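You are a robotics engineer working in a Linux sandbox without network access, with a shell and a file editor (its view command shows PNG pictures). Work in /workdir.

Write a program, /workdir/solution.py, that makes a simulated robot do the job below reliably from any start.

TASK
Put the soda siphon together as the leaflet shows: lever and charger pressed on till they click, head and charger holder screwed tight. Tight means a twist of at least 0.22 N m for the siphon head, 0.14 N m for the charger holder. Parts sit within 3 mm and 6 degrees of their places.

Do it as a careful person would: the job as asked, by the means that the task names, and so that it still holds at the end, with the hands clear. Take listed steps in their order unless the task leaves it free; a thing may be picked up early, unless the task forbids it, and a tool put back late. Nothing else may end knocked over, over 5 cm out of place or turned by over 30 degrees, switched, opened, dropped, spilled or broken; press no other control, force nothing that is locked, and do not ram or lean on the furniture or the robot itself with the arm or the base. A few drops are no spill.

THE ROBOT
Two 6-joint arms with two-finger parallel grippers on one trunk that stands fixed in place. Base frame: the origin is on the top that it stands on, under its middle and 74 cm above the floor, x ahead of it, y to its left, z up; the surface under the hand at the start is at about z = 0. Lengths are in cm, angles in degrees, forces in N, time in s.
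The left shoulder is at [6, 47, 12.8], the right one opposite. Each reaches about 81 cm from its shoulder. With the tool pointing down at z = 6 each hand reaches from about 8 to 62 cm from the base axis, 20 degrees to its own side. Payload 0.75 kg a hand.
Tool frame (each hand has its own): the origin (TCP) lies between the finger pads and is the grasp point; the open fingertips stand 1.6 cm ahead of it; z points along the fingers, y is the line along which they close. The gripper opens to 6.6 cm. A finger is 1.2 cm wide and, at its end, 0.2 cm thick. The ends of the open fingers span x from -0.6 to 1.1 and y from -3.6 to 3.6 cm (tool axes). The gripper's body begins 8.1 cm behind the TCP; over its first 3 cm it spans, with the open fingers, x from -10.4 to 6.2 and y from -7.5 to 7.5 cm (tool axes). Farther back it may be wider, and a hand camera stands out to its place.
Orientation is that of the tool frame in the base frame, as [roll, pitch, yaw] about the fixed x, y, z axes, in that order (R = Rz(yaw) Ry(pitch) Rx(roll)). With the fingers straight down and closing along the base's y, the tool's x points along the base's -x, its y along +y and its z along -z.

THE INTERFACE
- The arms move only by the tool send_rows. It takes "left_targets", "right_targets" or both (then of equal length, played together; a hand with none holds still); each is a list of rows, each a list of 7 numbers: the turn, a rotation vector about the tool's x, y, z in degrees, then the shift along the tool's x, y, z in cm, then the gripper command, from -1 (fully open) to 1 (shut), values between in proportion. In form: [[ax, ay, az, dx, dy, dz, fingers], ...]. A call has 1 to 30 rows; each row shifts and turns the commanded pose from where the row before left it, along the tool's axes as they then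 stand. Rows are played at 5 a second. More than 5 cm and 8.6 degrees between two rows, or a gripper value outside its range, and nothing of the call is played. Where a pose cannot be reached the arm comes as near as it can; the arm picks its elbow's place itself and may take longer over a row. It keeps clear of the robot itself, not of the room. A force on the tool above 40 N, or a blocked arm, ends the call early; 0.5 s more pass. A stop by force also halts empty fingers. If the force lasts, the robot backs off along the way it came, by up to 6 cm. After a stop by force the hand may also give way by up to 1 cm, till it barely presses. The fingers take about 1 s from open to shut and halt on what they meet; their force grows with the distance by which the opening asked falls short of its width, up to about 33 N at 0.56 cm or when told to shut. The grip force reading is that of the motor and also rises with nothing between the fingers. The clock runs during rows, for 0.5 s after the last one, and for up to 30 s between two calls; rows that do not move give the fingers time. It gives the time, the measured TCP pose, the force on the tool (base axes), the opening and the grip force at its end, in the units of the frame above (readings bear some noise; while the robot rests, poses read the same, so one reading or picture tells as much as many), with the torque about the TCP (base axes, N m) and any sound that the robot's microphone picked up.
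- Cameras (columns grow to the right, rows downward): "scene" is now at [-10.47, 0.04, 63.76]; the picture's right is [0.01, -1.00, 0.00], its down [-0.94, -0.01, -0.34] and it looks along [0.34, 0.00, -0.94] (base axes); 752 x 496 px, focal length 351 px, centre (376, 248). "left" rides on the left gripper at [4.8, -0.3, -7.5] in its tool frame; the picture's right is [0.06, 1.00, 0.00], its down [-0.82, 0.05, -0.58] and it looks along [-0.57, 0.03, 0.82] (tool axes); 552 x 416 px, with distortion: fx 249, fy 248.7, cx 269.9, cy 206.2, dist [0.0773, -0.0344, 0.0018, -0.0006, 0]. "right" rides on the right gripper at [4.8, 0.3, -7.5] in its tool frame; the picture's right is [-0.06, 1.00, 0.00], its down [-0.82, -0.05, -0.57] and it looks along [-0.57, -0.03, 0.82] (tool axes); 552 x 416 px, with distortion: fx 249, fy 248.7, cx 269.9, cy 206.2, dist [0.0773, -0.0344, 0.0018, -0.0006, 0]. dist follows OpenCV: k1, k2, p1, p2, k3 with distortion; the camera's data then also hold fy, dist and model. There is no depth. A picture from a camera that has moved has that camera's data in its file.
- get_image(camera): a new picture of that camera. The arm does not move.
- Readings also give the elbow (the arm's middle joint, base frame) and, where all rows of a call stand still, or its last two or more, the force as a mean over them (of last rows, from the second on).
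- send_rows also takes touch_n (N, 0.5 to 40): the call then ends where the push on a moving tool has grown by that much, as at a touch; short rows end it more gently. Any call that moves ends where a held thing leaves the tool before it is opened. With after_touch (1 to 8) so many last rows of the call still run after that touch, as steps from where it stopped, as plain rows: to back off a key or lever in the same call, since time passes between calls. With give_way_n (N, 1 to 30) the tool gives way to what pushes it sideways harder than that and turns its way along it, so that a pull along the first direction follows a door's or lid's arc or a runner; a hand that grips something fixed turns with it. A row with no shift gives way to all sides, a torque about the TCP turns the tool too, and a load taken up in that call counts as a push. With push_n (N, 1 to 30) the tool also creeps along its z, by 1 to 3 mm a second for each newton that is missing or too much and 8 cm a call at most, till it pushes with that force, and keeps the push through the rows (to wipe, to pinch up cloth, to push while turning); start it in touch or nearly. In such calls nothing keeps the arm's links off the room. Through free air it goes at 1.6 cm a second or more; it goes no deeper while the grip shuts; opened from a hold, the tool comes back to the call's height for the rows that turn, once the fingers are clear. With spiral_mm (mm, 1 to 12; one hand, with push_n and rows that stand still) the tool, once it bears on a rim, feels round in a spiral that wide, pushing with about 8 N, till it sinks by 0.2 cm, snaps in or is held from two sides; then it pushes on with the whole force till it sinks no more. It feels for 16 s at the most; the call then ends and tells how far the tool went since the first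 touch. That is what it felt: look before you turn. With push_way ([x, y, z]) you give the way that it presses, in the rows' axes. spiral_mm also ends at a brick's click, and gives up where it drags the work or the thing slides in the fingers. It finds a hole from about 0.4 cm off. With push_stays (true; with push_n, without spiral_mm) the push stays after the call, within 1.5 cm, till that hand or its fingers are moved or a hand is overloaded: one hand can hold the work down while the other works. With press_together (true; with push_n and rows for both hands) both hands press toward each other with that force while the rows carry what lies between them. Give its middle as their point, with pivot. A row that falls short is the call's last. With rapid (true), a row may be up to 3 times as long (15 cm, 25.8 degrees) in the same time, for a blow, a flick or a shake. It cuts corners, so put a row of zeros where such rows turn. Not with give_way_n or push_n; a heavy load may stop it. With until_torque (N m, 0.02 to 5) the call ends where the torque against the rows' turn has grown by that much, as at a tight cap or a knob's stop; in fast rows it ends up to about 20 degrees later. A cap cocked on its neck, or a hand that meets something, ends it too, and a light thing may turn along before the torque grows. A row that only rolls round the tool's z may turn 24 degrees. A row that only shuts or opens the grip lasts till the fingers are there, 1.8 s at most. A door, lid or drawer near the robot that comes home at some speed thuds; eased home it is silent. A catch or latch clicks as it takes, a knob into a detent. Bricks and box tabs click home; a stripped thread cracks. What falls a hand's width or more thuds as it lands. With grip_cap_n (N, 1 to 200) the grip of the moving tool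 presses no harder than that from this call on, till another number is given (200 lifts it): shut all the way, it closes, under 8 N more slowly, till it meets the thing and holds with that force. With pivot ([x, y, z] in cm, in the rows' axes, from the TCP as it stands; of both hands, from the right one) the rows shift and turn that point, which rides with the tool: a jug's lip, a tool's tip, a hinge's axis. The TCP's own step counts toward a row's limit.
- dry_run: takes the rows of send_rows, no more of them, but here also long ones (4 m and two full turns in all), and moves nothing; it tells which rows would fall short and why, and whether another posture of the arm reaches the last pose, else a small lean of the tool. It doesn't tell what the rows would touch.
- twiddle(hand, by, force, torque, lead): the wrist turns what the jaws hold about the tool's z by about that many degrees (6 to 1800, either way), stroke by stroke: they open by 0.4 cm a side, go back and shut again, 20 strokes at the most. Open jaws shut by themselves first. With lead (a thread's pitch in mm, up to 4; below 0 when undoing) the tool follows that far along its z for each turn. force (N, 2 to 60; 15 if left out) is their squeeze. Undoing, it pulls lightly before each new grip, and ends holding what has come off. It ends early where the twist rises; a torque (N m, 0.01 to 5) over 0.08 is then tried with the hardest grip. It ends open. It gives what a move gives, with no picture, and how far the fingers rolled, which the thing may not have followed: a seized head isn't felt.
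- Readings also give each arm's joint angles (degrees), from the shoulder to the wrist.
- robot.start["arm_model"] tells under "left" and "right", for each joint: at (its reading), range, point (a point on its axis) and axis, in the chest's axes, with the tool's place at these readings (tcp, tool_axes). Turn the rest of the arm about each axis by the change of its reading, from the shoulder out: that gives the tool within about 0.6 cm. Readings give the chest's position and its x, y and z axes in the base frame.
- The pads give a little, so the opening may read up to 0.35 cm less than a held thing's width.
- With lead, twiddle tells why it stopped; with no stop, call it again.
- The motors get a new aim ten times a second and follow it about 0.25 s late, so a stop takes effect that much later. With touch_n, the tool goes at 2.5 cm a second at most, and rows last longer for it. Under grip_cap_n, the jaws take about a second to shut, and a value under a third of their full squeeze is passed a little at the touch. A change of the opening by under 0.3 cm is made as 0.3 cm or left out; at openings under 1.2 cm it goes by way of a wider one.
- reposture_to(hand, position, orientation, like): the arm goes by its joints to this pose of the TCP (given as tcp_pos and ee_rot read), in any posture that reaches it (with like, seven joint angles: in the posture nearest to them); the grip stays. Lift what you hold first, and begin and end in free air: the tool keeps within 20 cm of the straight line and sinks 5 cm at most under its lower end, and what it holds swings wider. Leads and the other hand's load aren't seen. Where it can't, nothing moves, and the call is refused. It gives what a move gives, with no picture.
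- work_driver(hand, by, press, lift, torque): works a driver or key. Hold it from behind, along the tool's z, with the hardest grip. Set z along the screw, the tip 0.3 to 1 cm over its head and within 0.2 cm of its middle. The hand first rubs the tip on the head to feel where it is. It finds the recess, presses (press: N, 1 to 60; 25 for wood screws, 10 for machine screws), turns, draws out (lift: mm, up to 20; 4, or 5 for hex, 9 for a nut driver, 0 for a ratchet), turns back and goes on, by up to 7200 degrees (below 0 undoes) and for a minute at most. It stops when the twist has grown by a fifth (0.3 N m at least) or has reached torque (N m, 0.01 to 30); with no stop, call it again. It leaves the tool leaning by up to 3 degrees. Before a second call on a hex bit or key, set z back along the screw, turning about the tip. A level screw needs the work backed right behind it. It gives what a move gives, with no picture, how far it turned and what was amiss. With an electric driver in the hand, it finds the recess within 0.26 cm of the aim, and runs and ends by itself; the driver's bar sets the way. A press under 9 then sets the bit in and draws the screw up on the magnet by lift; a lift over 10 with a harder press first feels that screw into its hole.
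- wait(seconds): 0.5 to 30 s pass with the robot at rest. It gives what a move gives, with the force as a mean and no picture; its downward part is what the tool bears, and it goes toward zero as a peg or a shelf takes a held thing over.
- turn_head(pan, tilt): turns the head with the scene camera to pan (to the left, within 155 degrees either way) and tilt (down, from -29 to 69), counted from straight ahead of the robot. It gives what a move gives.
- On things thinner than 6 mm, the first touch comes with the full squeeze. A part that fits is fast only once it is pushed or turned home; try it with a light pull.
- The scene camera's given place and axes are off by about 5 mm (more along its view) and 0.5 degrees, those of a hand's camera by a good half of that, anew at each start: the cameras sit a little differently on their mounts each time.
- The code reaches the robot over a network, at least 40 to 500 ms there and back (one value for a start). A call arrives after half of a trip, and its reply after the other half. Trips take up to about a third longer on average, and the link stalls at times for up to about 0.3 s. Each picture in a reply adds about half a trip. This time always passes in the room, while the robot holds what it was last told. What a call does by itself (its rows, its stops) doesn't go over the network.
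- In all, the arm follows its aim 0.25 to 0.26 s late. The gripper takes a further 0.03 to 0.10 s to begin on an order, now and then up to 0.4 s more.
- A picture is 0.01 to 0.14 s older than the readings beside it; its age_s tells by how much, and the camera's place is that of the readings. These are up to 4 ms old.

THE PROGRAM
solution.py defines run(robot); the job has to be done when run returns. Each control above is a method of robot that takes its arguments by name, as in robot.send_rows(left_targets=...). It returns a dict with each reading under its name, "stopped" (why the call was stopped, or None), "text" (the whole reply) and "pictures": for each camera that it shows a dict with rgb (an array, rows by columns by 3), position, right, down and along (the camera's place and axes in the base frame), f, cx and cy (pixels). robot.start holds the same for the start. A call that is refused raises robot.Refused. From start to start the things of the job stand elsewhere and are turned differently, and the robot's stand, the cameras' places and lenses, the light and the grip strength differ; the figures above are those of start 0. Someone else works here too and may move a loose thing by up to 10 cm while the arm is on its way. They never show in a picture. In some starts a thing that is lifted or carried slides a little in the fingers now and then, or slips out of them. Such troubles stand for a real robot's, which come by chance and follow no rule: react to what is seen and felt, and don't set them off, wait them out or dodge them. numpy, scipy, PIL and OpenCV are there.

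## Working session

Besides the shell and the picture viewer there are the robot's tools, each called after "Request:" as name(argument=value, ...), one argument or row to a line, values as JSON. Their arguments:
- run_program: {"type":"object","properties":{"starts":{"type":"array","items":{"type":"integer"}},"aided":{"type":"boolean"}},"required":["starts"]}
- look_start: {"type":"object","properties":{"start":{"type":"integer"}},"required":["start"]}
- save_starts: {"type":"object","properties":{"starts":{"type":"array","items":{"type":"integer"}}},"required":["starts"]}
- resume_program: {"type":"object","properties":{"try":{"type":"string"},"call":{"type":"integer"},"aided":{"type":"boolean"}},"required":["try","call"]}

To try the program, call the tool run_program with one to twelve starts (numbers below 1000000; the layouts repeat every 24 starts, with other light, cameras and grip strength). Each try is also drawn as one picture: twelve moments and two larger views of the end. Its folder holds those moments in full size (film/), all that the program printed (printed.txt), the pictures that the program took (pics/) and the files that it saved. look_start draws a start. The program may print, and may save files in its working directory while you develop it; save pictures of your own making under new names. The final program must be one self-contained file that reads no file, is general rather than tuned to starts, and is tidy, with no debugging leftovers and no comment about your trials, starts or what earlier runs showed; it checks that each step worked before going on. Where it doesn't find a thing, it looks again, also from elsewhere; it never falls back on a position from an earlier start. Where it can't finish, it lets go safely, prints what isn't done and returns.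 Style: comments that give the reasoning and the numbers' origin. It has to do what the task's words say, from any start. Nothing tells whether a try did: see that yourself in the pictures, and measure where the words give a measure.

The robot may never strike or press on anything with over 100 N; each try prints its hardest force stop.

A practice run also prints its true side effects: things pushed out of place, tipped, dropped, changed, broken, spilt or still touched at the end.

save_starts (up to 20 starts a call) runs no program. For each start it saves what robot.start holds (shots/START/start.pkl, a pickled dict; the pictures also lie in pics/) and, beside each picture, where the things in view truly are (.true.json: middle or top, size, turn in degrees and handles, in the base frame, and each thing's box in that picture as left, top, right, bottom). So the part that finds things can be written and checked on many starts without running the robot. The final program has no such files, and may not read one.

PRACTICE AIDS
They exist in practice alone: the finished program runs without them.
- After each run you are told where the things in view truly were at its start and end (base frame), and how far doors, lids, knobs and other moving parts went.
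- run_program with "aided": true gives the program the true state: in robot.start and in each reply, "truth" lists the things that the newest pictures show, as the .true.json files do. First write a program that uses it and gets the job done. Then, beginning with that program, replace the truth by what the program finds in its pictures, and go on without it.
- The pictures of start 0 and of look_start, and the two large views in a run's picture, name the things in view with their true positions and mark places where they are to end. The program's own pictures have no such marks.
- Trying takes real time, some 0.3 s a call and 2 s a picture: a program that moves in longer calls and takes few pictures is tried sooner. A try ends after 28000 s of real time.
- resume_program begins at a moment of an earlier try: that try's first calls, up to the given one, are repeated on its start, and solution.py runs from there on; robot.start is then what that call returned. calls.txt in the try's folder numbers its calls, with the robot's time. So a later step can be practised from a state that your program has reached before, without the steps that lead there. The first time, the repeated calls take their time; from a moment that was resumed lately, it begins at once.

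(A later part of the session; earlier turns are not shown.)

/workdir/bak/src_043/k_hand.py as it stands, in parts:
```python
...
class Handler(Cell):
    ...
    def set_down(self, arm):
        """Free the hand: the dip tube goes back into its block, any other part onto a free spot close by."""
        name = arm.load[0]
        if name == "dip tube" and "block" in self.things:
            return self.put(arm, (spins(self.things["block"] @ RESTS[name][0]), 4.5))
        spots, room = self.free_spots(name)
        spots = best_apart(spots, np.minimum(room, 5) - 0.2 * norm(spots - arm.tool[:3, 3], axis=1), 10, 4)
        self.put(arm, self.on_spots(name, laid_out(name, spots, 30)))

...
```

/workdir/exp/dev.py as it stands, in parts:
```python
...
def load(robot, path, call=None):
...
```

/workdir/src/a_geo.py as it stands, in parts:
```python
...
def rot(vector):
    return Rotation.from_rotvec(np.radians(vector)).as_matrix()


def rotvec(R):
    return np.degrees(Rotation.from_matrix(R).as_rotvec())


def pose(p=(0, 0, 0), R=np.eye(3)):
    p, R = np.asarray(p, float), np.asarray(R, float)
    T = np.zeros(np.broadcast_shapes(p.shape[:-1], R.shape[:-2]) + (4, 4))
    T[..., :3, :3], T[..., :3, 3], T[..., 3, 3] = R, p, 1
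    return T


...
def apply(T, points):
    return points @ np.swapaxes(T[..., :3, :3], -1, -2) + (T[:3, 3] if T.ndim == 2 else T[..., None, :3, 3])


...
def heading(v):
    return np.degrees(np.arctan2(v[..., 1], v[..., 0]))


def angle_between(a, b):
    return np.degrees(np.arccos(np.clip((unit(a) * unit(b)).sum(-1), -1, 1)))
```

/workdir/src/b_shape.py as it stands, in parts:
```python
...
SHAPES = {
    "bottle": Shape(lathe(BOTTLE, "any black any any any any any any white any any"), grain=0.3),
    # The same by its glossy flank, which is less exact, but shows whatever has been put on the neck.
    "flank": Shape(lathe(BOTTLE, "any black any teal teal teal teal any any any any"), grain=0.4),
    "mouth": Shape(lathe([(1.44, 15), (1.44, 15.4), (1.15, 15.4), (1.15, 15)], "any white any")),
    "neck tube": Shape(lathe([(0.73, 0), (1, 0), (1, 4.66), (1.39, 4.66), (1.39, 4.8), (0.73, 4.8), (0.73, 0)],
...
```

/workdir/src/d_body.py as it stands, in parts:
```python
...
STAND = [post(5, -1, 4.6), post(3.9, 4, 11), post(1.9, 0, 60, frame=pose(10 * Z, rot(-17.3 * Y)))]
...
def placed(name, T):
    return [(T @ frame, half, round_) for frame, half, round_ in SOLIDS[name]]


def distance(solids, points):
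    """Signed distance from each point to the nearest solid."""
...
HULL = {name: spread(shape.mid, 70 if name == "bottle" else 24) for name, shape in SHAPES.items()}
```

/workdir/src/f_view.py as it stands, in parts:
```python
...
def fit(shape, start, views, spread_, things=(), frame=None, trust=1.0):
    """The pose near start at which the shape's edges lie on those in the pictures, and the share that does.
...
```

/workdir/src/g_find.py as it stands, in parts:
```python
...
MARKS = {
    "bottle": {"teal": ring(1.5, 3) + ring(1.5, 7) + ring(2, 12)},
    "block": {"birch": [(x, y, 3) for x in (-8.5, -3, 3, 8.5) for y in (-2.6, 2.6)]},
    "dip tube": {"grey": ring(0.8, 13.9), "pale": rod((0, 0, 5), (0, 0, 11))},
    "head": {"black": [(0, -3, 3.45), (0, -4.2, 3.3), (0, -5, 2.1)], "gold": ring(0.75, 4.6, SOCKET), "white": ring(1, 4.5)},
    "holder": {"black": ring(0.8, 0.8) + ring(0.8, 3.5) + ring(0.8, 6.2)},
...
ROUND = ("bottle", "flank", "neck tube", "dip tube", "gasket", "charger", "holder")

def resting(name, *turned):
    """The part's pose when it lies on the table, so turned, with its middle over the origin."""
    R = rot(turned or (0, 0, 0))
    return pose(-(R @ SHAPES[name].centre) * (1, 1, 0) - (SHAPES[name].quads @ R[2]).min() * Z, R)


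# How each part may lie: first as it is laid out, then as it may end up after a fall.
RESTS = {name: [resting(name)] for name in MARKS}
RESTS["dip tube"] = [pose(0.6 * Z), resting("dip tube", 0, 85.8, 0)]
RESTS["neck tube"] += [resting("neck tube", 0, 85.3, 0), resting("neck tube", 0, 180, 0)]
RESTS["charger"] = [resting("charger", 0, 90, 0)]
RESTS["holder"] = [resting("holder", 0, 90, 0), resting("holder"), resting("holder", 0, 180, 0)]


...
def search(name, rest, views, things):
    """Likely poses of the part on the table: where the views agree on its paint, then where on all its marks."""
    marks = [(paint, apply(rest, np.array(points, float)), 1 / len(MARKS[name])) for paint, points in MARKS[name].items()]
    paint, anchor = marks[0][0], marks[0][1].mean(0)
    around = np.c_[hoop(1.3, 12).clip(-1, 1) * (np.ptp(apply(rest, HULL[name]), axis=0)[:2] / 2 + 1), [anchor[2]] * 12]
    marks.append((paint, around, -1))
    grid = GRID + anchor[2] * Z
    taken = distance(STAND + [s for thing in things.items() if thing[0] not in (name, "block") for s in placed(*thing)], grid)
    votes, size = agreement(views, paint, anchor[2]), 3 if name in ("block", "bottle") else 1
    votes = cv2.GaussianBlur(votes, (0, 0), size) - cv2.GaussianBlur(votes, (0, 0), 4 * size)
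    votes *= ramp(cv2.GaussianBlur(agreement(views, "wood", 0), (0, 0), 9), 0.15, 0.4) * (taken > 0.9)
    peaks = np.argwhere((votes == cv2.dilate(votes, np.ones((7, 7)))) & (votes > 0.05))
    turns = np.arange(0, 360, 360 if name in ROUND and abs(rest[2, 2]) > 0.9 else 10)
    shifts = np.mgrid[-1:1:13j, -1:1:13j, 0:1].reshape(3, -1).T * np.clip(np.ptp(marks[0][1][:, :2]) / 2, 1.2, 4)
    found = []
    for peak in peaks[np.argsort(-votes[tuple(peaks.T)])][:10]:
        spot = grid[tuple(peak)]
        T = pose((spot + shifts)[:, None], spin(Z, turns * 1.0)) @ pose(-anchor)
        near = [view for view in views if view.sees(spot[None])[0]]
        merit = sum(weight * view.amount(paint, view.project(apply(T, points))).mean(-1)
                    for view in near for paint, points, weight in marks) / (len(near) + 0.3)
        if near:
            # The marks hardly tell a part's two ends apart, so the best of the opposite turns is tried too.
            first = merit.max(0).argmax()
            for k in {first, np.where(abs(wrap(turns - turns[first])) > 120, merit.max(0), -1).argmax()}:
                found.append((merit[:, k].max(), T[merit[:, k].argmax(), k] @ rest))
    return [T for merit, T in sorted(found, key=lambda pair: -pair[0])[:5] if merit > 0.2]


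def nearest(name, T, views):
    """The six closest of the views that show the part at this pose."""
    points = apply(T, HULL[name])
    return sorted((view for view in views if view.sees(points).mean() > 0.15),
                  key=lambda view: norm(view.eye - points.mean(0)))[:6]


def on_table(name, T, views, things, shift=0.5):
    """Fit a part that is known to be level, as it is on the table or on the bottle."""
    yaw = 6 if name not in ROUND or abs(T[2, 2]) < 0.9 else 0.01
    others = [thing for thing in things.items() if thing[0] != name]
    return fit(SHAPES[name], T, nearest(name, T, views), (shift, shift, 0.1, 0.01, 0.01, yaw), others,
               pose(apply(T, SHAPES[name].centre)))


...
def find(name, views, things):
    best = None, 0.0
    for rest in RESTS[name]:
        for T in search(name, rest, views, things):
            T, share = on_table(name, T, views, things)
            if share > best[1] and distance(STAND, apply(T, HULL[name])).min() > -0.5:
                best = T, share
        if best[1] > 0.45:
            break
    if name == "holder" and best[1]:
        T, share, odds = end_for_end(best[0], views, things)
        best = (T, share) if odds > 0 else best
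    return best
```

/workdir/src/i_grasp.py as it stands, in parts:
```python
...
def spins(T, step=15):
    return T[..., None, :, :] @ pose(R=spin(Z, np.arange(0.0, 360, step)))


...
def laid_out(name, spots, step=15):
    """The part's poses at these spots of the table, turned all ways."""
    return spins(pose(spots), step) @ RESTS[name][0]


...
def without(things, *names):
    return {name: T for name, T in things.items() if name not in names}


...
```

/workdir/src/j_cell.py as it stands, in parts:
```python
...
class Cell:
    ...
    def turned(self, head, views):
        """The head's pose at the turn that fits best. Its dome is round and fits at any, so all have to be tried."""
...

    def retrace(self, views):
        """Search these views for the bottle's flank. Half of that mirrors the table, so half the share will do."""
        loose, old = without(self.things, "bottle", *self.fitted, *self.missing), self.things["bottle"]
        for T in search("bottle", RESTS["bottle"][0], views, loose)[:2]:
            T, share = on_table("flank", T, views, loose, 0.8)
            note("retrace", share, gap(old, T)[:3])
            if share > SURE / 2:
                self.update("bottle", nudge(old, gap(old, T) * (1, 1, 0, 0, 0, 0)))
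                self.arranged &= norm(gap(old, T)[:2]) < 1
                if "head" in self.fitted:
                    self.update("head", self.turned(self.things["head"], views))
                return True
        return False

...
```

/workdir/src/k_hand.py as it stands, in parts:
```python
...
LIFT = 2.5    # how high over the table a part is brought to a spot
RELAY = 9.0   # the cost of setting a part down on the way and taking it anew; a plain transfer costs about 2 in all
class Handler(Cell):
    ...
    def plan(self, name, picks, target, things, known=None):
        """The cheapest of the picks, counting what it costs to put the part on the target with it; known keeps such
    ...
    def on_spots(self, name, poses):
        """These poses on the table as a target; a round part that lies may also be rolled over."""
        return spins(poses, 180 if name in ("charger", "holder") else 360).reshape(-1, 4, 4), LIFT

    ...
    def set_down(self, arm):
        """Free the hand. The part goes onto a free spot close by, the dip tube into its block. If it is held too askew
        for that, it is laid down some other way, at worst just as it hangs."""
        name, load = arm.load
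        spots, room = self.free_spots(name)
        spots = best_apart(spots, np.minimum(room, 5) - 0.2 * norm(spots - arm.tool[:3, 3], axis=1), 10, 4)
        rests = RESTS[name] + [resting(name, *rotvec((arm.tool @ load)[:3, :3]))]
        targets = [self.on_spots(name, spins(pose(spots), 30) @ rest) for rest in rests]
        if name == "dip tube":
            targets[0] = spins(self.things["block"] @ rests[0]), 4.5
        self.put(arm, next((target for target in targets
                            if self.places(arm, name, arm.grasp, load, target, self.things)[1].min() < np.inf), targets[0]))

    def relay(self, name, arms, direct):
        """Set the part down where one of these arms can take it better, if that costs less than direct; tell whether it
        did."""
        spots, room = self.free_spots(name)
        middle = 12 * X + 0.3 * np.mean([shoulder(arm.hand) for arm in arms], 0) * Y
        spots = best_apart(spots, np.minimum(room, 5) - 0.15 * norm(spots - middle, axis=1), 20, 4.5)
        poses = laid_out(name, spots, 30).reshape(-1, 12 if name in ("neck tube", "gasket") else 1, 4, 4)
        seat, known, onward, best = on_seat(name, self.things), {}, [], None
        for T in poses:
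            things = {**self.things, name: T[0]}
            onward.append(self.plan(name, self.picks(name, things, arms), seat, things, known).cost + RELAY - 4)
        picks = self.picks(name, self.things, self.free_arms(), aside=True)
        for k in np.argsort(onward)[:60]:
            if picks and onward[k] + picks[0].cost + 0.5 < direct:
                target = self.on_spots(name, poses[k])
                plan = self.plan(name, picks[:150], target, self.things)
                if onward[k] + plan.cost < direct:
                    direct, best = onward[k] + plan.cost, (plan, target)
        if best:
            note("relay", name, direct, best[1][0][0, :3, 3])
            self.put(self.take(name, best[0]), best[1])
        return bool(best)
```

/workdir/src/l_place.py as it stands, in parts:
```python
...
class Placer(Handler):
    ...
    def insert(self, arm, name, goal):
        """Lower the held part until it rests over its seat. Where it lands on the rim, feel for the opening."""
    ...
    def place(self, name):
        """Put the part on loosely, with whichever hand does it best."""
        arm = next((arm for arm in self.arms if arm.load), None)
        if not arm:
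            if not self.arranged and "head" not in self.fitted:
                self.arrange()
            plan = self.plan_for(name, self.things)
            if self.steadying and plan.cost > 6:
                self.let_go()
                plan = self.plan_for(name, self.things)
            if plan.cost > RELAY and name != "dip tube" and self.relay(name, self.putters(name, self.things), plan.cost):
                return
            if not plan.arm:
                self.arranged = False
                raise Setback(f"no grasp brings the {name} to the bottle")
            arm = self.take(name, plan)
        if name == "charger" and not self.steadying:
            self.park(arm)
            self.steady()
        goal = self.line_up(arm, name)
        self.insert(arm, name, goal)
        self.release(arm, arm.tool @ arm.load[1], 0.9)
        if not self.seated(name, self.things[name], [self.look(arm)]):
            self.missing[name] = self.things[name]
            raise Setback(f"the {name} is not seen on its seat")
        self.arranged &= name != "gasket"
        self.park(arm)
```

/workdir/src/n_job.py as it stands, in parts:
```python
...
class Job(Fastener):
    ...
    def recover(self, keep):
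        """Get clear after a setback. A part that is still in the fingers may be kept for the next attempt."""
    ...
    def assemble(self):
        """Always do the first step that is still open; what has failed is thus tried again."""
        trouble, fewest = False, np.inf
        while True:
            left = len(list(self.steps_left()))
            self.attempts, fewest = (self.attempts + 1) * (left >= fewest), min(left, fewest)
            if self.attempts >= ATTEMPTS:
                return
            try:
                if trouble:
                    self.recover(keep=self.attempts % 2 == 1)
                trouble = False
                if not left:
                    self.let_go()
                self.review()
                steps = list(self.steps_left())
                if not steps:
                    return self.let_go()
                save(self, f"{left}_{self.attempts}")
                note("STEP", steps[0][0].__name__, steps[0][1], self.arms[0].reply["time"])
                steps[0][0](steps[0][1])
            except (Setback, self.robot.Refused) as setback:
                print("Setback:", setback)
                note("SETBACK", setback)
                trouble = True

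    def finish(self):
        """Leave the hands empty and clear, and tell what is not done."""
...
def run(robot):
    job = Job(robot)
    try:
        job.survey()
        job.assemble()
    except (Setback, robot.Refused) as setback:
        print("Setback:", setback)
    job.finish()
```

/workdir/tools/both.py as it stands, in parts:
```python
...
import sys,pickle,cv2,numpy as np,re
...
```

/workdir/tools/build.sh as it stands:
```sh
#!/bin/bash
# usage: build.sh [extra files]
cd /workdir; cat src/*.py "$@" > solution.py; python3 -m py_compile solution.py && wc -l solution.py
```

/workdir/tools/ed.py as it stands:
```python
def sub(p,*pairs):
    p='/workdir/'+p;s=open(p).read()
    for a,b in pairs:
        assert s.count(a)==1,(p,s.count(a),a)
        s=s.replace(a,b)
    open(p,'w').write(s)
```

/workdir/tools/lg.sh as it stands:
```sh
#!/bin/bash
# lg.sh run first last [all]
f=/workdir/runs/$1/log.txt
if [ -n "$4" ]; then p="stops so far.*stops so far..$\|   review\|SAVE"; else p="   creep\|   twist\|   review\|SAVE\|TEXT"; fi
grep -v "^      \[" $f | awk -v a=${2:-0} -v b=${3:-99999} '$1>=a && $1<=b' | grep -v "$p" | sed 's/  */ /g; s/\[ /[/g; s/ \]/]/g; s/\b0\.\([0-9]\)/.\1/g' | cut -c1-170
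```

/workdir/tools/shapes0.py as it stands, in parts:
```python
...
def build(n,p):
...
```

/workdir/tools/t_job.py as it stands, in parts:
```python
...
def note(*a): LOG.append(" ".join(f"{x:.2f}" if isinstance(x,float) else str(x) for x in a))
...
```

View /workdir/view/p.png

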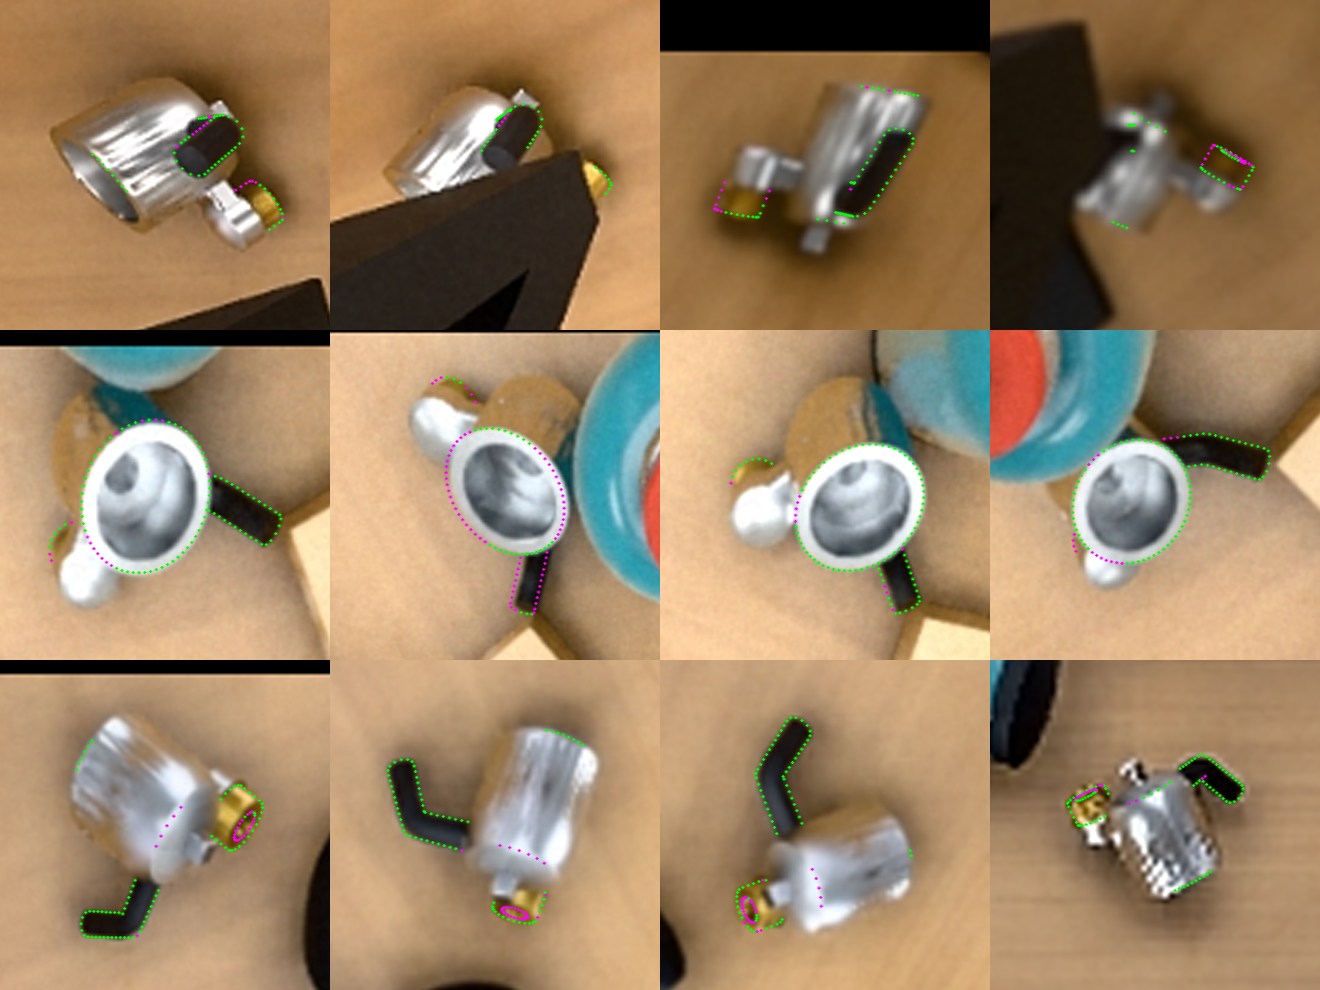

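```bash
cd /workdir && python3 - <<'E'
import sys;sys.path.insert(0,'tools')
from ed import sub
sub('src/g_find.py',
('''def resting(name, *turned):
    """The part's pose when it lies on the table, so turned, with its middle over the origin."""
    R = rot(turned or (0, 0, 0))
''','''def resting(name, tilt=0, side=0):
    """The part's pose on the table, its middle over the origin, when it is tipped by tilt toward this side of its own."""
    R = rot(tilt * Y) @ rot(-side * Z)
'''),
('''# How each part may lie: first as it is laid out, then as it may end up after a fall.
RESTS = {name: [resting(name)] for name in MARKS}
RESTS["dip tube"] = [pose(0.6 * Z), resting("dip tube", 0, 85.8, 0)]
RESTS["neck tube"] += [resting("neck tube", 0, 85.3, 0), resting("neck tube", 0, 180, 0)]
RESTS["charger"] = [resting("charger", 0, 90, 0)]
RESTS["holder"] = [resting("holder", 0, 90, 0), resting("holder"), resting("holder", 0, 180, 0)]
''','''# How each part may lie: first as it is laid out, then as it may end up after a fall. The latter are the stable faces of
# its convex hull.
RESTS = {name: [resting(name)] for name in MARKS}
RESTS["dip tube"] = [pose(0.6 * Z), resting("dip tube", 85.8)]
RESTS["neck tube"] += [resting("neck tube", 85.3), resting("neck tube", 180)]
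RESTS["head"] += [resting("head", *way) for way in ((53, -30), (97, 77), (97, -162), (137, -151), (139, 83), (155, -68))]
RESTS["charger"] = [resting("charger", 90)]
RESTS["holder"] = [resting("holder", 90), resting("holder"), resting("holder", 180)]
'''),
('''    """Fit a part that is known to be level, as it is on the table or on the bottle."""
    yaw = 6 if name not in ROUND or abs(T[2, 2]) < 0.9 else 0.01
    others = [thing for thing in things.items() if thing[0] != name]
    return fit(SHAPES[name], T, nearest(name, T, views), (shift, shift, 0.1, 0.01, 0.01, yaw), others,
''','''    """Fit a part that rests on the table or on the bottle. Its lean is then known, but for a head that has fallen over."""
    yaw = 6 if name not in ROUND or abs(T[2, 2]) < 0.9 else 0.01
    lean = 3 if name == "head" and T[2, 2] < 0.9 else 0.01
    others = [thing for thing in things.items() if thing[0] != name]
    return fit(SHAPES[name], T, nearest(name, T, views), (shift, shift, 0.1, lean, lean, yaw), others,
'''),
('''    best = None, 0.0
    for rest in RESTS[name]:
        for T in search(name, rest, views, things):
            T, share = on_table(name, T, views, things)
            if share > best[1] and distance(STAND, apply(T, HULL[name])).min() > -0.5:
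                best = T, share
        if best[1] > 0.45:
            break
''','''    """The part's best pose in these views, and its share. Unless it is seen to lie as it was laid out, all rests are tried."""
    best, fixed = (None, 0.0), STAND + placed("leaflet", things["leaflet"])
    for k, rest in enumerate(RESTS[name]):
        for T in search(name, rest, views, things):
            T, share = on_table(name, T, views, things)
            if share > best[1] and distance(fixed if k else STAND, apply(T, HULL[name])).min() > -0.5:
                best = T, share
        if k == 0 and best[1] > 0.45:
            break
'''))
sub('src/k_hand.py',
('''        rests = RESTS[name] + [resting(name, *rotvec((arm.tool @ load)[:3, :3]))]
''','''        rests = RESTS[name] + [as_it_lies(name, arm.tool @ load)]
'''),
('''        poses = laid_out(name, spots, 30).reshape(-1, 12 if name in ("neck tube", "gasket") else 1, 4, 4)
''','''        rests = [RESTS[name][0]] * (name != "dip tube") + [as_it_lies(name, self.things[name])] * fallen(name, self.things[name])
        poses = [group for rest in rests for turned in spins(pose(spots), 30) @ rest
                 for group in ([turned] if name in ROUND and abs(rest[2, 2]) > 0.9 else turned[:, None])]
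'''))
sub('src/g_find.py',('''

GRID = ''','''

def as_it_lies(name, T):
    return resting(name, angle_between(T[2, :3], Z), heading(-T[2, :3]))


def fallen(name, T):
    return bool(abs(T[2, 2] - RESTS[name][0][2, 2]) > 0.1)


GRID = '''))
E
grep -n "laid_out\|resting(" src/*.py | cut -c1-140; cat view/job_all.txt
```

```text
src/g_find.py:28:def resting(name, tilt=0, side=0):
src/g_find.py:36:RESTS = {name: [resting(name)] for name in MARKS}
src/g_find.py:37:RESTS["dip tube"] = [pose(0.6 * Z), resting("dip tube", 85.8)]
src/g_find.py:38:RESTS["neck tube"] += [resting("neck tube", 85.3), resting("neck tube", 180)]
src/g_find.py:39:RESTS["head"] += [resting("head", *way) for way in ((53, -30), (97, 77), (97, -162), (137, -151), (139, 83), (155, -68))]
src/g_find.py:40:RESTS["charger"] = [resting("charger", 90)]
src/g_find.py:41:RESTS["holder"] = [resting("holder", 90), resting("holder"), resting("holder", 180)]
src/g_find.py:45:    return resting(name, angle_between(T[2, :3], Z), heading(-T[2, :3]))
src/i_grasp.py:69:def laid_out(name, spots, step=15):
src/l_place.py:112:                target = self.on_spots("bottle", laid_out("bottle", spots[k]))
 0 OK  143s calls 545 pics 85 T 1386 MOVE[12.,,1.2,0. bot:r1 lane27 nec:l3 dip:l4 gas:l3 MOVE[21.6,-9.6,0. bot:r1 lane15 hea:r2 H:l2 lev:r3 RELAY cha:l3 cha:r2 H:l2 hol:l2 H:l2 
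 1 OK  111s calls 437 pics 73 T 1134 nec:l3 dip:l2 gas:l2 hea:l1 H:r2 lev:r5 H:r2 cha:l2 hol:l4 
```

```bash
cd /workdir && ps aux | grep t_job | grep -v grep | wc -l; cat view/job_all.txt | wc -l; python3 - <<'E'
import sys;sys.path.insert(0,'tools')
from ed import sub
sub('src/g_find.py',
('''def fallen(name, T):
    return bool(abs(T[2, 2] - RESTS[name][0][2, 2]) > 0.1)
''','''def fallen(name, T):
    return bool(abs(T[2, 2] - RESTS[name][0][2, 2]) > 0.1)


def pivots(name, T):
    """Whether the part is round and stands on an end, so that its turn on the table is all one."""
    return name in ROUND and abs(T[2, 2]) > 0.9
'''),
('360 if name in ROUND and abs(rest[2, 2]) > 0.9 else 10','360 if pivots(name, rest) else 10'),
('yaw = 6 if name not in ROUND or abs(T[2, 2]) < 0.9 else 0.01\n    lean = 3 if name == "head" and T[2, 2] < 0.9 else 0.01','yaw, lean = 0.01 if pivots(name, T) else 6, 3 if name == "head" and fallen(name, T) else 0.01'))
sub('src/k_hand.py',
('if name in ROUND and abs(rest[2, 2]) > 0.9 else turned','if pivots(name, rest) else turned'),
('''        return spins(poses, 180 if name in ("charger", "holder") else 360).reshape(-1, 4, 4), LIFT''','''        poses = poses.reshape(-1, 4, 4)
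        return spins(poses, 180 if name in ROUND and not pivots(name, poses[0]) else 360).reshape(-1, 4, 4), LIFT'''),
('''        if name == "dip tube":
            targets[0]''','''        if name == "dip tube" and "block" in self.things:
            targets[0]'''))
sub('src/l_place.py',('if plan.cost > RELAY and name != "dip tube" and self.relay(','if plan.cost > RELAY and self.relay('),
('laid_out("bottle", spots[k]))','spins(pose(spots[k])))'))
sub('src/i_grasp.py',('''def laid_out(name, spots, step=15):
    """The part's poses at these spots of the table, turned all ways."""
    return spins(pose(spots), step) @ RESTS[name][0]


''',''))
sub('src/j_cell.py',('''        loose, old = without(self.things, "bottle", *self.fitted, *self.missing), self.things["bottle"]
''','''        loose, old = without(self.things, "bottle", *self.fitted, *self.missing), self.things.get("bottle", pose())
'''))
sub('src/n_job.py',('''            except (Setback, self.robot.Refused) as setback:
                print("Setback:", setback)
        left =''','''            except Exception as trouble:
                print("Setback:", trouble)
        left ='''),
('''    except (Setback, robot.Refused) as setback:
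        print("Setback:", setback)
    job.finish()''','''    except Exception as trouble:   # whatever it is, the hands still have to be freed
        print("Giving up:", repr(trouble))
        note(traceback.format_exc())
    job.finish()'''))
E
ps aux | grep python | head
```

```text
3
3
agent      893  0.0  0.0   4320  2640 ?        S    05:21   0:00 grep python
```

```bash
cd /workdir && cat > tools/mk_fall.sh <<'E'
#!/bin/bash
# mk_fall.sh run call hand(0/1)
cat > /workdir/exp/m11.py <<P


def main(robot):
    job = load(robot, "/workdir/runs/$1/state_8_0.pkl", $2)
    arm = job.arms[$3]
    arm.opening = 0
    job.missing["head"] = arm.tool
    del job.things["head"]
    job.recover(keep=False)
    job.assemble()
    job.finish()
P
/workdir/tools/build.sh exp/dev.py exp/m11.py
E
chmod +x tools/mk_fall.sh; tools/mk_fall.sh 046_start155 245 0; sed -n 244,248p runs/046_start155/calls.txt | cut -c1-150; sed -n 205,209p runs/043_start130/calls.txt | cut -c1-150
```

```text
2372 solution.py
244 585.6 s get_image
245 588.9 s send_rows
246 590.4 s send_rows
247 597.2 s send_rows
248 598.6 s send_rows
205 487.2 s get_image
206 490.6 s send_rows
207 492.3 s send_rows
208 498.4 s send_rows
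209 498.9 s get_image
```

Request:
resume_program(
  try="046_start155",
  call=245,
)

```text
start 155: the program ran to its end; ended at 1593 s after 418 calls; force stops 0; side effects: none; picture: runs/047_start155/film.png
truly, at the start (base frame, cm): soda siphon bottle middle [21.8, 2.5, 7.7], turned 109.0 degrees; neck tube middle [28.8, 29.8, 2.4], turned 21.0 degrees; dip tube middle [15.9, 17.7, 8.2], turned -89.0 degrees; gasket middle [26.7, 13.5, 0.4], turned -166.0 degrees; siphon head middle [21.5, -20.5, 2.8], turned -31.0 degrees; siphon lever middle [26.8, -9.2, 0.9], turned 83.0 degrees; soda charger middle [6.7, 23.2, 0.9], turned -178.0 degrees; charger holder middle [16.6, -9.1, 1.4], turned 178.0 degrees; leaflet middle [42.8, -2.2, 13.3], turned -87.0 degrees; drying block middle [15.9, 17.7, 1.5], turned -89.0 degrees; leaflet middle [65.1, -4.0, 13.3], turned 90.0 degrees
truly, at the end (base frame, cm): soda siphon bottle middle [3.7, 13.8, 7.7], turned 89.0 degrees; siphon head middle [4.2, 11.5, 17.0], turned -21.0 degrees; siphon lever middle [4.6, 15.9, 19.7], turned -22.0 degrees; charger holder middle [6.9, 12.5, 21.5], turned -47.0 degrees; drying block middle [15.9, 17.7, 1.5], turned -89.0 degrees
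The siphon is put together.
```

```bash
cd /workdir && tools/lg.sh 047_start155 0 340; cat view/job_all.txt | cut -c1-200
```

```text
257 find head .75 [11.94 -26.33 4.44] [-.26 .61 -.75]
257 STEP place head 623.80
257 outlook 
257 take head 14.98 right [92.88 22.31 105.98 -13.36 101.64 161.44] [1. 0. -.07] (0, 0, 1.5)
260 sighted head .64 [.06 -.04 -.03 -.91 -.45 -.06]
262 sighted head .61 [-.14 .25 .15 -.61 .12 -.59]
262 sighted head .62 [-0. -.03 -.02 .28 .04 -.04]
267 grip head 3.96 31.00
269 in hand head .60 .61 .59 [-.05 -.04 .02 .23 -.4 .13] [.01 -.01 -.03 .06 .02 .13]
272 in hand head .35 .18 .46 [-.03 .01 .01 -.05 .15 -.27] [-.04 .02 -.23 3.63 -1.7 -.08]
272 vantages [[-2.5, 2.5, 2.5], [-5.0, -2.5, .0]] [114.72 63.55]
274 in hand head .30 .19 .47 [-.02 .01 -.01 -.11 -.38 -.11] [-.02 .01 -.23 3.72 -1.45 0.]
276 in hand head .27 .20 .26 [-.01 .01 .01 -.03 -.07 -.11] [-.08 .04 .34 1.48 -1.06 .42]
277 sighted gasket .67 [.06 -.15 -.02 0. -0. -0.]
291 lowered head [0. 0.] .63 [-.03 .01] [.2 .59 .32]
292 in hand head .21 .20 .19 [-.03 -.06 .07 .08 -.56 .13] [-.03 0. .03 .1 -.36 -.28]
296 seated head .43 [-.08 -.1 .6 .39 1.06 4.18]
299 STEP screw head 729.80
299 steady 2.71 right [66.71 43.62 90.31 -75.35 -77.58 41.05]
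302 flank 61 [-3. 3.]
304 flank 61 [-3. 3.]
309 held 6.01 31.20
309 reach down head left .56 295.00 [91.67 -4.89 96.08 7.11 88.54 129.07]
311 sighted head .73 [.04 .17 -.19 -0. 0. .08]
316 short -.02 [3.61 13.42 18.17] [3.61 13.43 14.9]
317 grip head 3.96 31.30
324 reach down head left .38 180.00 [91.61 -5.2 96.78 7.11 88.15 14.44]
327 sighted head .74 [.04 .09 -.2 -0. 0. -0.]
332 short .04 [3.65 13.54 18.04] [3.65 13.52 14.7]
333 grip head 3.95 30.70
339 reach down head left .38 180.00 [91.55 -5.37 97.34 7.11 87.76 14.54]
 0 OK  143s calls 545 pics 85 T 1386 MOVE[12.,,1.2,0. bot:r1 lane27 nec:l3 dip:l4 gas:l3 MOVE[21.6,-9.6,0. bot:r1 lane15 hea:r2 H:l2 lev:r3 RELAY cha:l3 cha:r2 H:l2 hol:l2 H:l2 
 1 OK  111s calls 437 pics 73 T 1134 nec:l3 dip:l2 gas:l2 hea:l1 H:r2 lev:r5 H:r2 cha:l2 hol:l4 
 2 OK  103s calls 492 pics 78 T 1279 MOVE[12.,6. bot:l1 lane8 nec:l3 dip:l2 gas:l2 hea:l2 H:r2 lev:l3 H:r2 cha:l2 hol:r4 H:r2 
 3 OK   97s calls 507 pics 80 T 1303 MOVE[24.,,8.4,0. bot:l1 lane18 nec:l3 dip:l2 gas:r4 MOVE[,3.6,-13.2,,0. bot:r1 lane27 hea:r2 H:l2 lev:r2 cha:r2 H:l2 hol:r2 H:l2 
 4 OK  103s calls 497 pics 81 T 1248 MOVE[16.8,7.2,0. bot:r1 nec:l5 dip:l2 gas:l2 hea:r2 H:r2 RELAY lev:r2 lev:l2 H:r2 cha:l3 hol:r3 H:r2 
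 5 OK  108s calls 532 pics 89 T 1391 nec:l3 dip:l3 gas:l2 MOVE[15.6,-7.2,0. bot:r1 lane12 hea:r2 H:l2 lev:r3 RELAY cha:r4 cha:r2 H:l2 hol:r3 
     !SETBACK the holder lies the other way round hol:r4 
     !SETBACK the holder lies the other way round hol:r3 
     !SETBACK the holder lies the other way round hol:r5 
     !SETBACK the holder lies the other way round hol:r4 
 6 OK  104s calls 475 pics 78 T 1237 nec:l7 dip:l3 gas:l2 MOVE[20.4,-8.4,0. bot:r1 lane13 hea:r8 H:l2 lev:r2 cha:r7 H:l2 hol:r4 
     !SETBACK the holder lies the other way round hol:r8 H:l2 
 7 OK   82s calls 454 pics 75 T 1154 MOVE[12.,,3.6,0. bot:r1 lane15 nec:l3 dip:l3 gas:l2 hea:r2 H:r2 lev:l2 cha:l4 hol:r3 H:r2 
 8 OK   79s calls 454 pics 76 T 1168 MOVE[10.8,6.,,0. bot:r1 lane16 nec:l3 dip:l2 gas:l2 hea:r2 H:r2 lev:l4 cha:l3 hol:r3 
     !SETBACK the holder lies the other way round hol:r4 H:r2 
 9 OK  103s calls 519 pics 82 T 1283 MOVE[,8.4,-8.4,0. bot:l1 lane34 nec:r3 dip:r1 gas:r2 MOVE[20.4,15.6,0. bot:l1 lane28 hea:l1 H:r2 lev:l3 cha:l3 RELAY hol:r2 hol:r2 H:r2 
10 OK   99s calls 503 pics 82 T 1296 MOVE[14.4,7.2,0. bot:r1 lane26 nec:l3 dip:l2 gas:l2 hea:l2 H:r2 RELAY lev:l8 lev:l2 H:r2 cha:l3 hol:r2 H:r2 
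11 OK   80s calls 502 pics 80 T 1268 MOVE[,3.6,13.2,0. bot:l1 lane21 nec:l3 dip:l1 gas:l2 hea:l3 H:r3 lev:l5 H:r3 cha:l3 hol:r2 H:r3 
12 OK   82s calls 527 pics 81 T 1341 MOVE[26.4,9.6,0. bot:l1 lane17 nec:l3 dip:l2 gas:l2 MOVE[13.2,-4.8,0. bot:l1 lane19 hea:r3 H:l2 lev:r2 cha:r3 H:l2 hol:r3 
     !SETBACK the holder lies the other way round hol:r3 
13 OK   89s calls 470 pics 81 T 1236 nec:l3 dip:l3 gas:l2 hea:r2 H:r2 lev:l3 H:r2 RELAY cha:l2 cha:l2 H:r2 hol:r3 H:r2 
14 OK   79s calls 494 pics 78 T 1240 MOVE[9.6,8.4,0. bot:r1 lane20 nec:l3 dip:l1 gas:l2 MOVE[,8.4,-10.8,,0. bot:r1 lane19 hea:r2 H:l2 lev:r2 cha:r4 hol:r2 H:l2 
15 OK   94s calls 529 pics 85 T 1366 MOVE[13.2,-4.8,0. bot:l1 nec:r4 dip:r2 gas:r2 hea:l2 H:l2 lev:l5 H:l2 RELAY cha:r6 cha:r2 H:l2 hol:l3 H:l2 
16 OK  127s calls 475 pics 77 T 1227 MOVE[21.6,8.4,0. bot:r1 lane25 nec:l3 dip:l2 gas:l2 hea:r3 H:r2 lev:l3 H:r2 cha:l3 hol:r7 H:r2 
17 OK  140s calls 455 pics 78 T 1186 RELAY nec:l1 nec:r3 dip:r10 gas:r2 hea:r1 H:l2 lev:r2 cha:r3 H:l2 hol:r6 
18 OK  137s calls 512 pics 83 T 1355 MOVE[13.2,8.4,0. bot:l1 lane19 nec:l5 dip:l1 gas:r3 hea:r3 H:r2 lev:l3 RELAY cha:r2 cha:l2 H:r2 hol:r3 H:r2 
19 OK  112s calls 510 pics 86 T 1311 nec:l3 dip:l1 gas:l2 MOVE[,15.6,-12.,,0. bot:l1 hea:r2 H:l2 RELAY lev:r4 lev:r2 H:l2 RELAY cha:l2 cha:r2 H:l2 hol:r3 
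20 OK   57s calls 438 pics 72 T 1157 nec:r7 dip:r10 gas:l6 hea:r2 H:l2 lev:r3 cha:r2 H:l2 hol:r5 
21 OK   72s calls 520 pics 85 T 1326 MOVE[19.2,8.4,0. bot:l1 lane16 nec:l3 dip:l2 gas:l2 hea:r3 H:r2 lev:l3 H:r2 cha:l7 H:r2 RELAY hol:l3 hol:l2 H:r2 
22 OK   82s calls 483 pics 78 T 1226 MOVE[25.2,8.4,0. bot:l1 lane18 nec:l3 dip:l2 gas:l2 hea:r3 H:r2 lev:l2 cha:l4 hol:l2 
     !SETBACK the holder lies the other way round hol:r3 H:r2 
23 OK  109s calls 439 pics 77 T 1143 RELAY nec:l1 nec:r3 dip:r9 gas:r2 hea:r1 H:l4 lev:r2 cha:r3 H:l4 hol:r3 H:l4 

real	20m30.619s
user	36m13.165s
sys	0m32.781s
```

```bash
cd /workdir && python3 tools/both.py 047_start155:257-300; grep -h "take dip tube" runs/0{39,4*}_*/log.txt | awk '$5>5' | cut -c1-150; grep -l "take dip tube [5-9]\|take dip tube 1[0-9]\." runs/0{39,4*}_*/log.txt; tools/mk_fall.sh 043_start130 206 0
```

```text
186 take dip tube 7.86 right [ 30.77 -11.48 142.13  40.9   46.01 -94.2 ] [ 0.81  0.   -0.59] (0, 0, 14.7)
 94 take dip tube 6.37 left [ 55.74   7.11 103.71  39.96 102.7   48.37] [ 0.79 -0.   -0.61] (0, 0, 14.7)
117 take dip tube 6.42 left [35.78 14.82 92.97 46.32 97.39 60.65] [ 0.79 -0.   -0.61] (0, 0, 14.7)
141 take dip tube 9.61 right [81.5  33.19 49.05  4.01 66.11 -6.42] [-0.5  -0.   -0.87] (0, 0, 14.7)
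151 take dip tube 9.15 left [ 90.1  -34.71 129.44  -1.2   56.11  -4.04] [-0.5  -0.   -0.87] (0, 0, 14.7)
189 take dip tube 9.81 right [81.35 33.48 48.62  3.93 66.31 -6.43] [-0.5   0.   -0.87] (0, 0, 14.7)
221 take dip tube 9.59 right [81.43 33.13 49.36  3.98 65.93 -6.67] [-0.5   0.   -0.87] (0, 0, 14.7)
runs/039_start50/log.txt
runs/039_start60/log.txt
runs/039_start62/log.txt
runs/041_start17/log.txt
runs/043_start132/log.txt
runs/043_start137/log.txt
runs/046_start161/log.txt
2372 solution.py
```

View /workdir/view/shown.png

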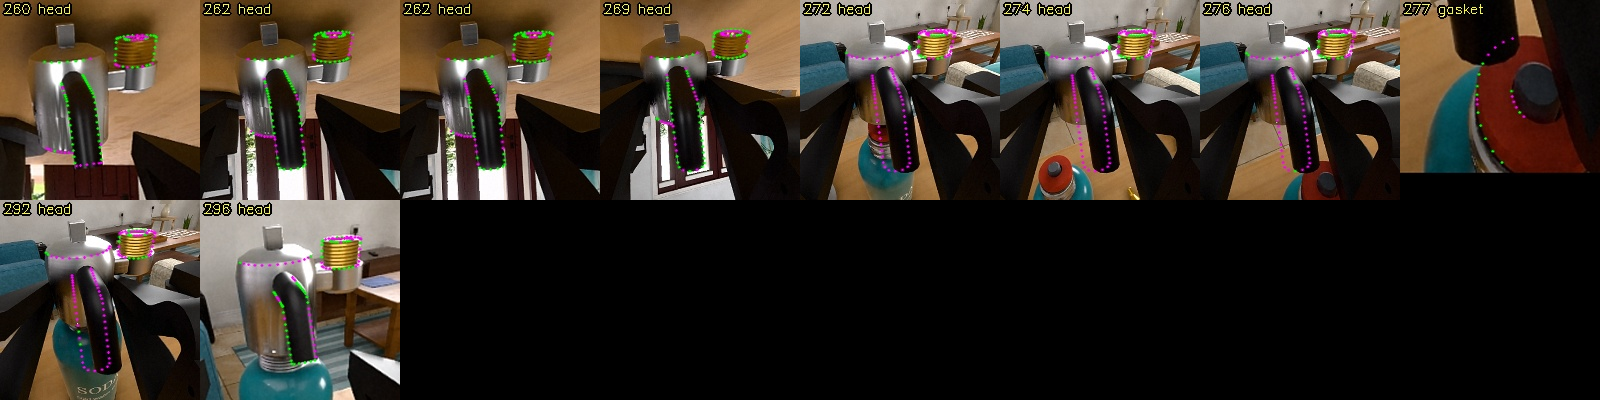

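Request:
resume_program(
  try="043_start130",
  call=206,
)

```text
start 130: the program ran to its end; ended at 1727 s after 454 calls; force stops 0; side effects: siphon bottle on the floor; siphon neck on the floor; siphon dip on the floor; siphon gasket on the floor; siphon head on the floor; picture: runs/048_start130/film.png
truly, at the start (base frame, cm): soda siphon bottle middle [18.1, -19.1, 7.7], turned -172.0 degrees; neck tube middle [10.3, 18.0, 2.4], turned 128.0 degrees; dip tube middle [23.7, 20.0, 8.2], turned -79.0 degrees; gasket middle [29.5, 36.7, 0.4], turned 53.0 degrees; siphon head middle [22.8, 3.3, 2.8], turned -90.0 degrees; siphon lever middle [7.6, 7.6, 0.9], turned 151.0 degrees; soda charger middle [9.3, 25.2, 0.9], turned 73.0 degrees; charger holder middle [12.5, -6.5, 1.4], turned 169.0 degrees; leaflet middle [42.5, 8.2, 13.3], turned -87.0 degrees; drying block middle [23.7, 20.0, 1.5], turned -79.0 degrees; leaflet middle [65.1, 6.0, 13.3], turned 90.0 degrees
truly, at the end (base frame, cm): soda siphon bottle middle [-44.5, 11.5, -71.0], turned -71.0 degrees; siphon head middle [-34.4, 12.5, -69.8], turned -74.0 degrees; siphon lever middle [7.6, 7.6, 0.9], turned 151.0 degrees; soda charger middle [9.3, 25.2, 0.9], turned 73.0 degrees; charger holder middle [12.5, -6.5, 1.4], turned 169.0 degrees; drying block middle [23.8, 20.0, 1.5], turned -78.0 degrees; leaflet middle [42.5, 8.2, 13.3], turned -87.0 degrees
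Setback: the head is not seen on its seat
Setback: the head is nowhere to be seen
Setback: the head is nowhere to be seen
Setback: the head is nowhere to be seen
Setback: the head is nowhere to be seen
Setback: the head is nowhere to be seen
Setback: the head is nowhere to be seen
Not done: place the head, screw the head, place the lever, press the lever, place the charger, press the charger, place the holder, screw the holder
```

```bash
cd /workdir && tools/lg.sh 048_start130 0 275; python3 tools/both.py 048_start130:206-290
```

```text
217 find head .78 [19.93 5.55 5.39] [-.35 -.24 -.91]
217 STEP place head 526.00
217 outlook 
217 move bottle 26.84 [-9.6 16.8 0.]
217 take bottle .71 left [77.72 9.01 84.08 -.6 86.72 90.59] [0. -0. -1.] (0, 0, 10.2)
219 sighted gasket .83 [-.02 .05 -.05 -0. 0. -0.]
221 sighted gasket .75 [.01 -.03 -.04 0. 0. -0.]
221 sighted gasket .76 [.01 .02 -.02 0. 0. -0.]
240 grip bottle 6.04 32.60
253 sighted gasket .75 [.09 .14 .14 -0. 0. -0.]
254 take head 20.65 left [93.83 44.68 64.08 -40.56 105.67 127.86] [.98 0. .21] (0, 0, 1.5)
256 sighted head .60 [-.13 -.1 -.02 1.48 1.23 2.64]
258 sighted head .37 [.02 -.01 -.04 -.21 .15 1.4]
258 sighted head .46 [.04 .06 -.01 -.57 .47 -.86]
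264 grip head 3.91 32.80
266 in hand head .32 .33 .32 [0. -.03 -.01 .09 .04 -.07] [.09 -.02 -.49 -.24 -1.5 .36]
269 in hand head .38 .37 .51 [.02 -0. .03 .09 -.46 -.46] [.08 -.01 .06 .43 -2.38 -.8]
269 vantages [[.0, 2.5, 2.5], [.0, -2.5, 2.5]] [88.75 121.73]
271 in hand head .35 .31 .51 [-0. -.01 -.01 -.03 -.21 .18] [.08 -.01 .11 .52 -2.69 -.9]
273 in hand head .52 .55 .52 [0. -0. .04 .02 .11 -.21] [-.02 -.01 .19 .19 .42 -.28]
274 sighted gasket .76 [-.13 0. .14 -0. -0. -0.]
```

View /workdir/view/shown.png

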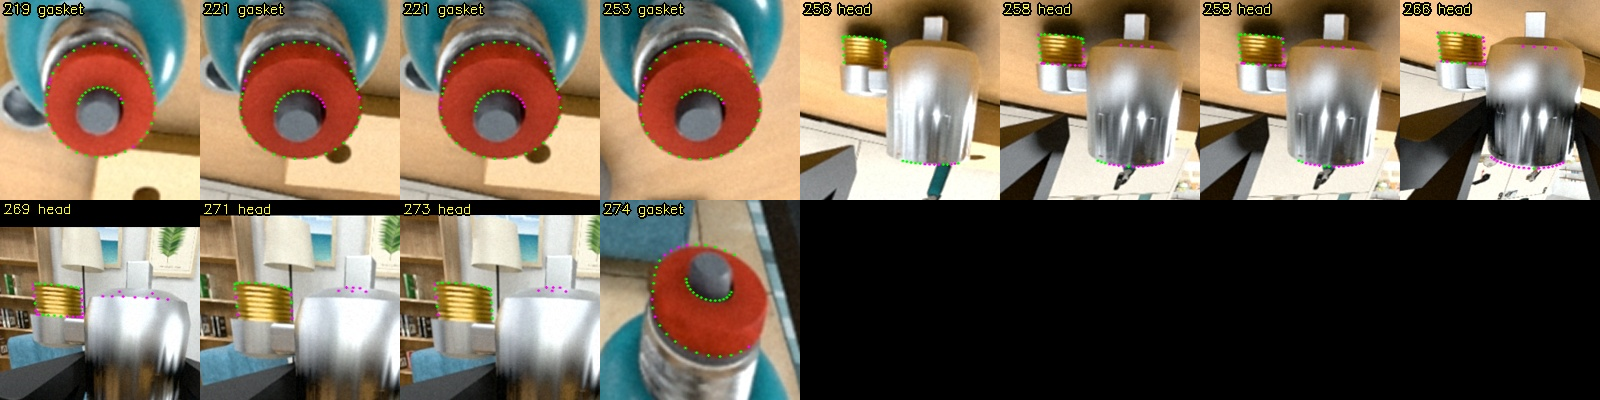

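```bash
cd /workdir && tools/lg.sh 048_start130 274 345; grep -A16 "217 outlook" runs/048_start130/log.txt | tr '\n' ';' | sed 's/  */ /g'; python3 tools/both.py 048_start130:275-400
```

```text
274 sighted gasket .76 [-.13 0. .14 -0. -0. -0.]
285 lowered head [0. 0.] 1.08 [.03 -0.] [-.39 .78 .49]
297 lowered head [-.12 -.03] .94 [-.08 -.02] [-1.15 .73 .46]
298 in hand head .42 .46 .48 [0. -.01 .02 -.05 -.1 .18] [-.04 -.04 .31 .34 1.48 .22]
302 seated head .03 [0. 0. .55 .02 -.03 -0.]
302 SETBACK the head is not seen on its seat
316 find head .27 [25.18 18.77 4.42] [-.1 -.65 -.75]
217 outlook ; [14.39 7.25] 0.0 67.8 ; [-8.4 12. ] 0.0 52.1 ; [-3.6 13.2] 0.0 37.5 ; [ 1.2 12. ] 0.0 33.5 ; [-4.8 8.4] 0.0 100.3 ; [15.6 12. ] 0.0 26.5 ; [12. 3.6] 0.0 29.3 ; [-9.6 16.8] 0.0 22.1 ; [ -9.6 -10.8] 0.0 66.2 ; [ 25.2 -10.8] 0.0 27.3 ; [25.2 -6. ] 0.0 53.0 ; [ -4.8 -13.2] 0.0 42.5 ; [ 2.4 -13.2] 0.0 38.7 ; [ 21.6 -14.4] 0.0 27.3 ; [20.4 -8.4] 0.0 33.8;217 move bottle 26.84 [-9.6 16.8 0. ];
```

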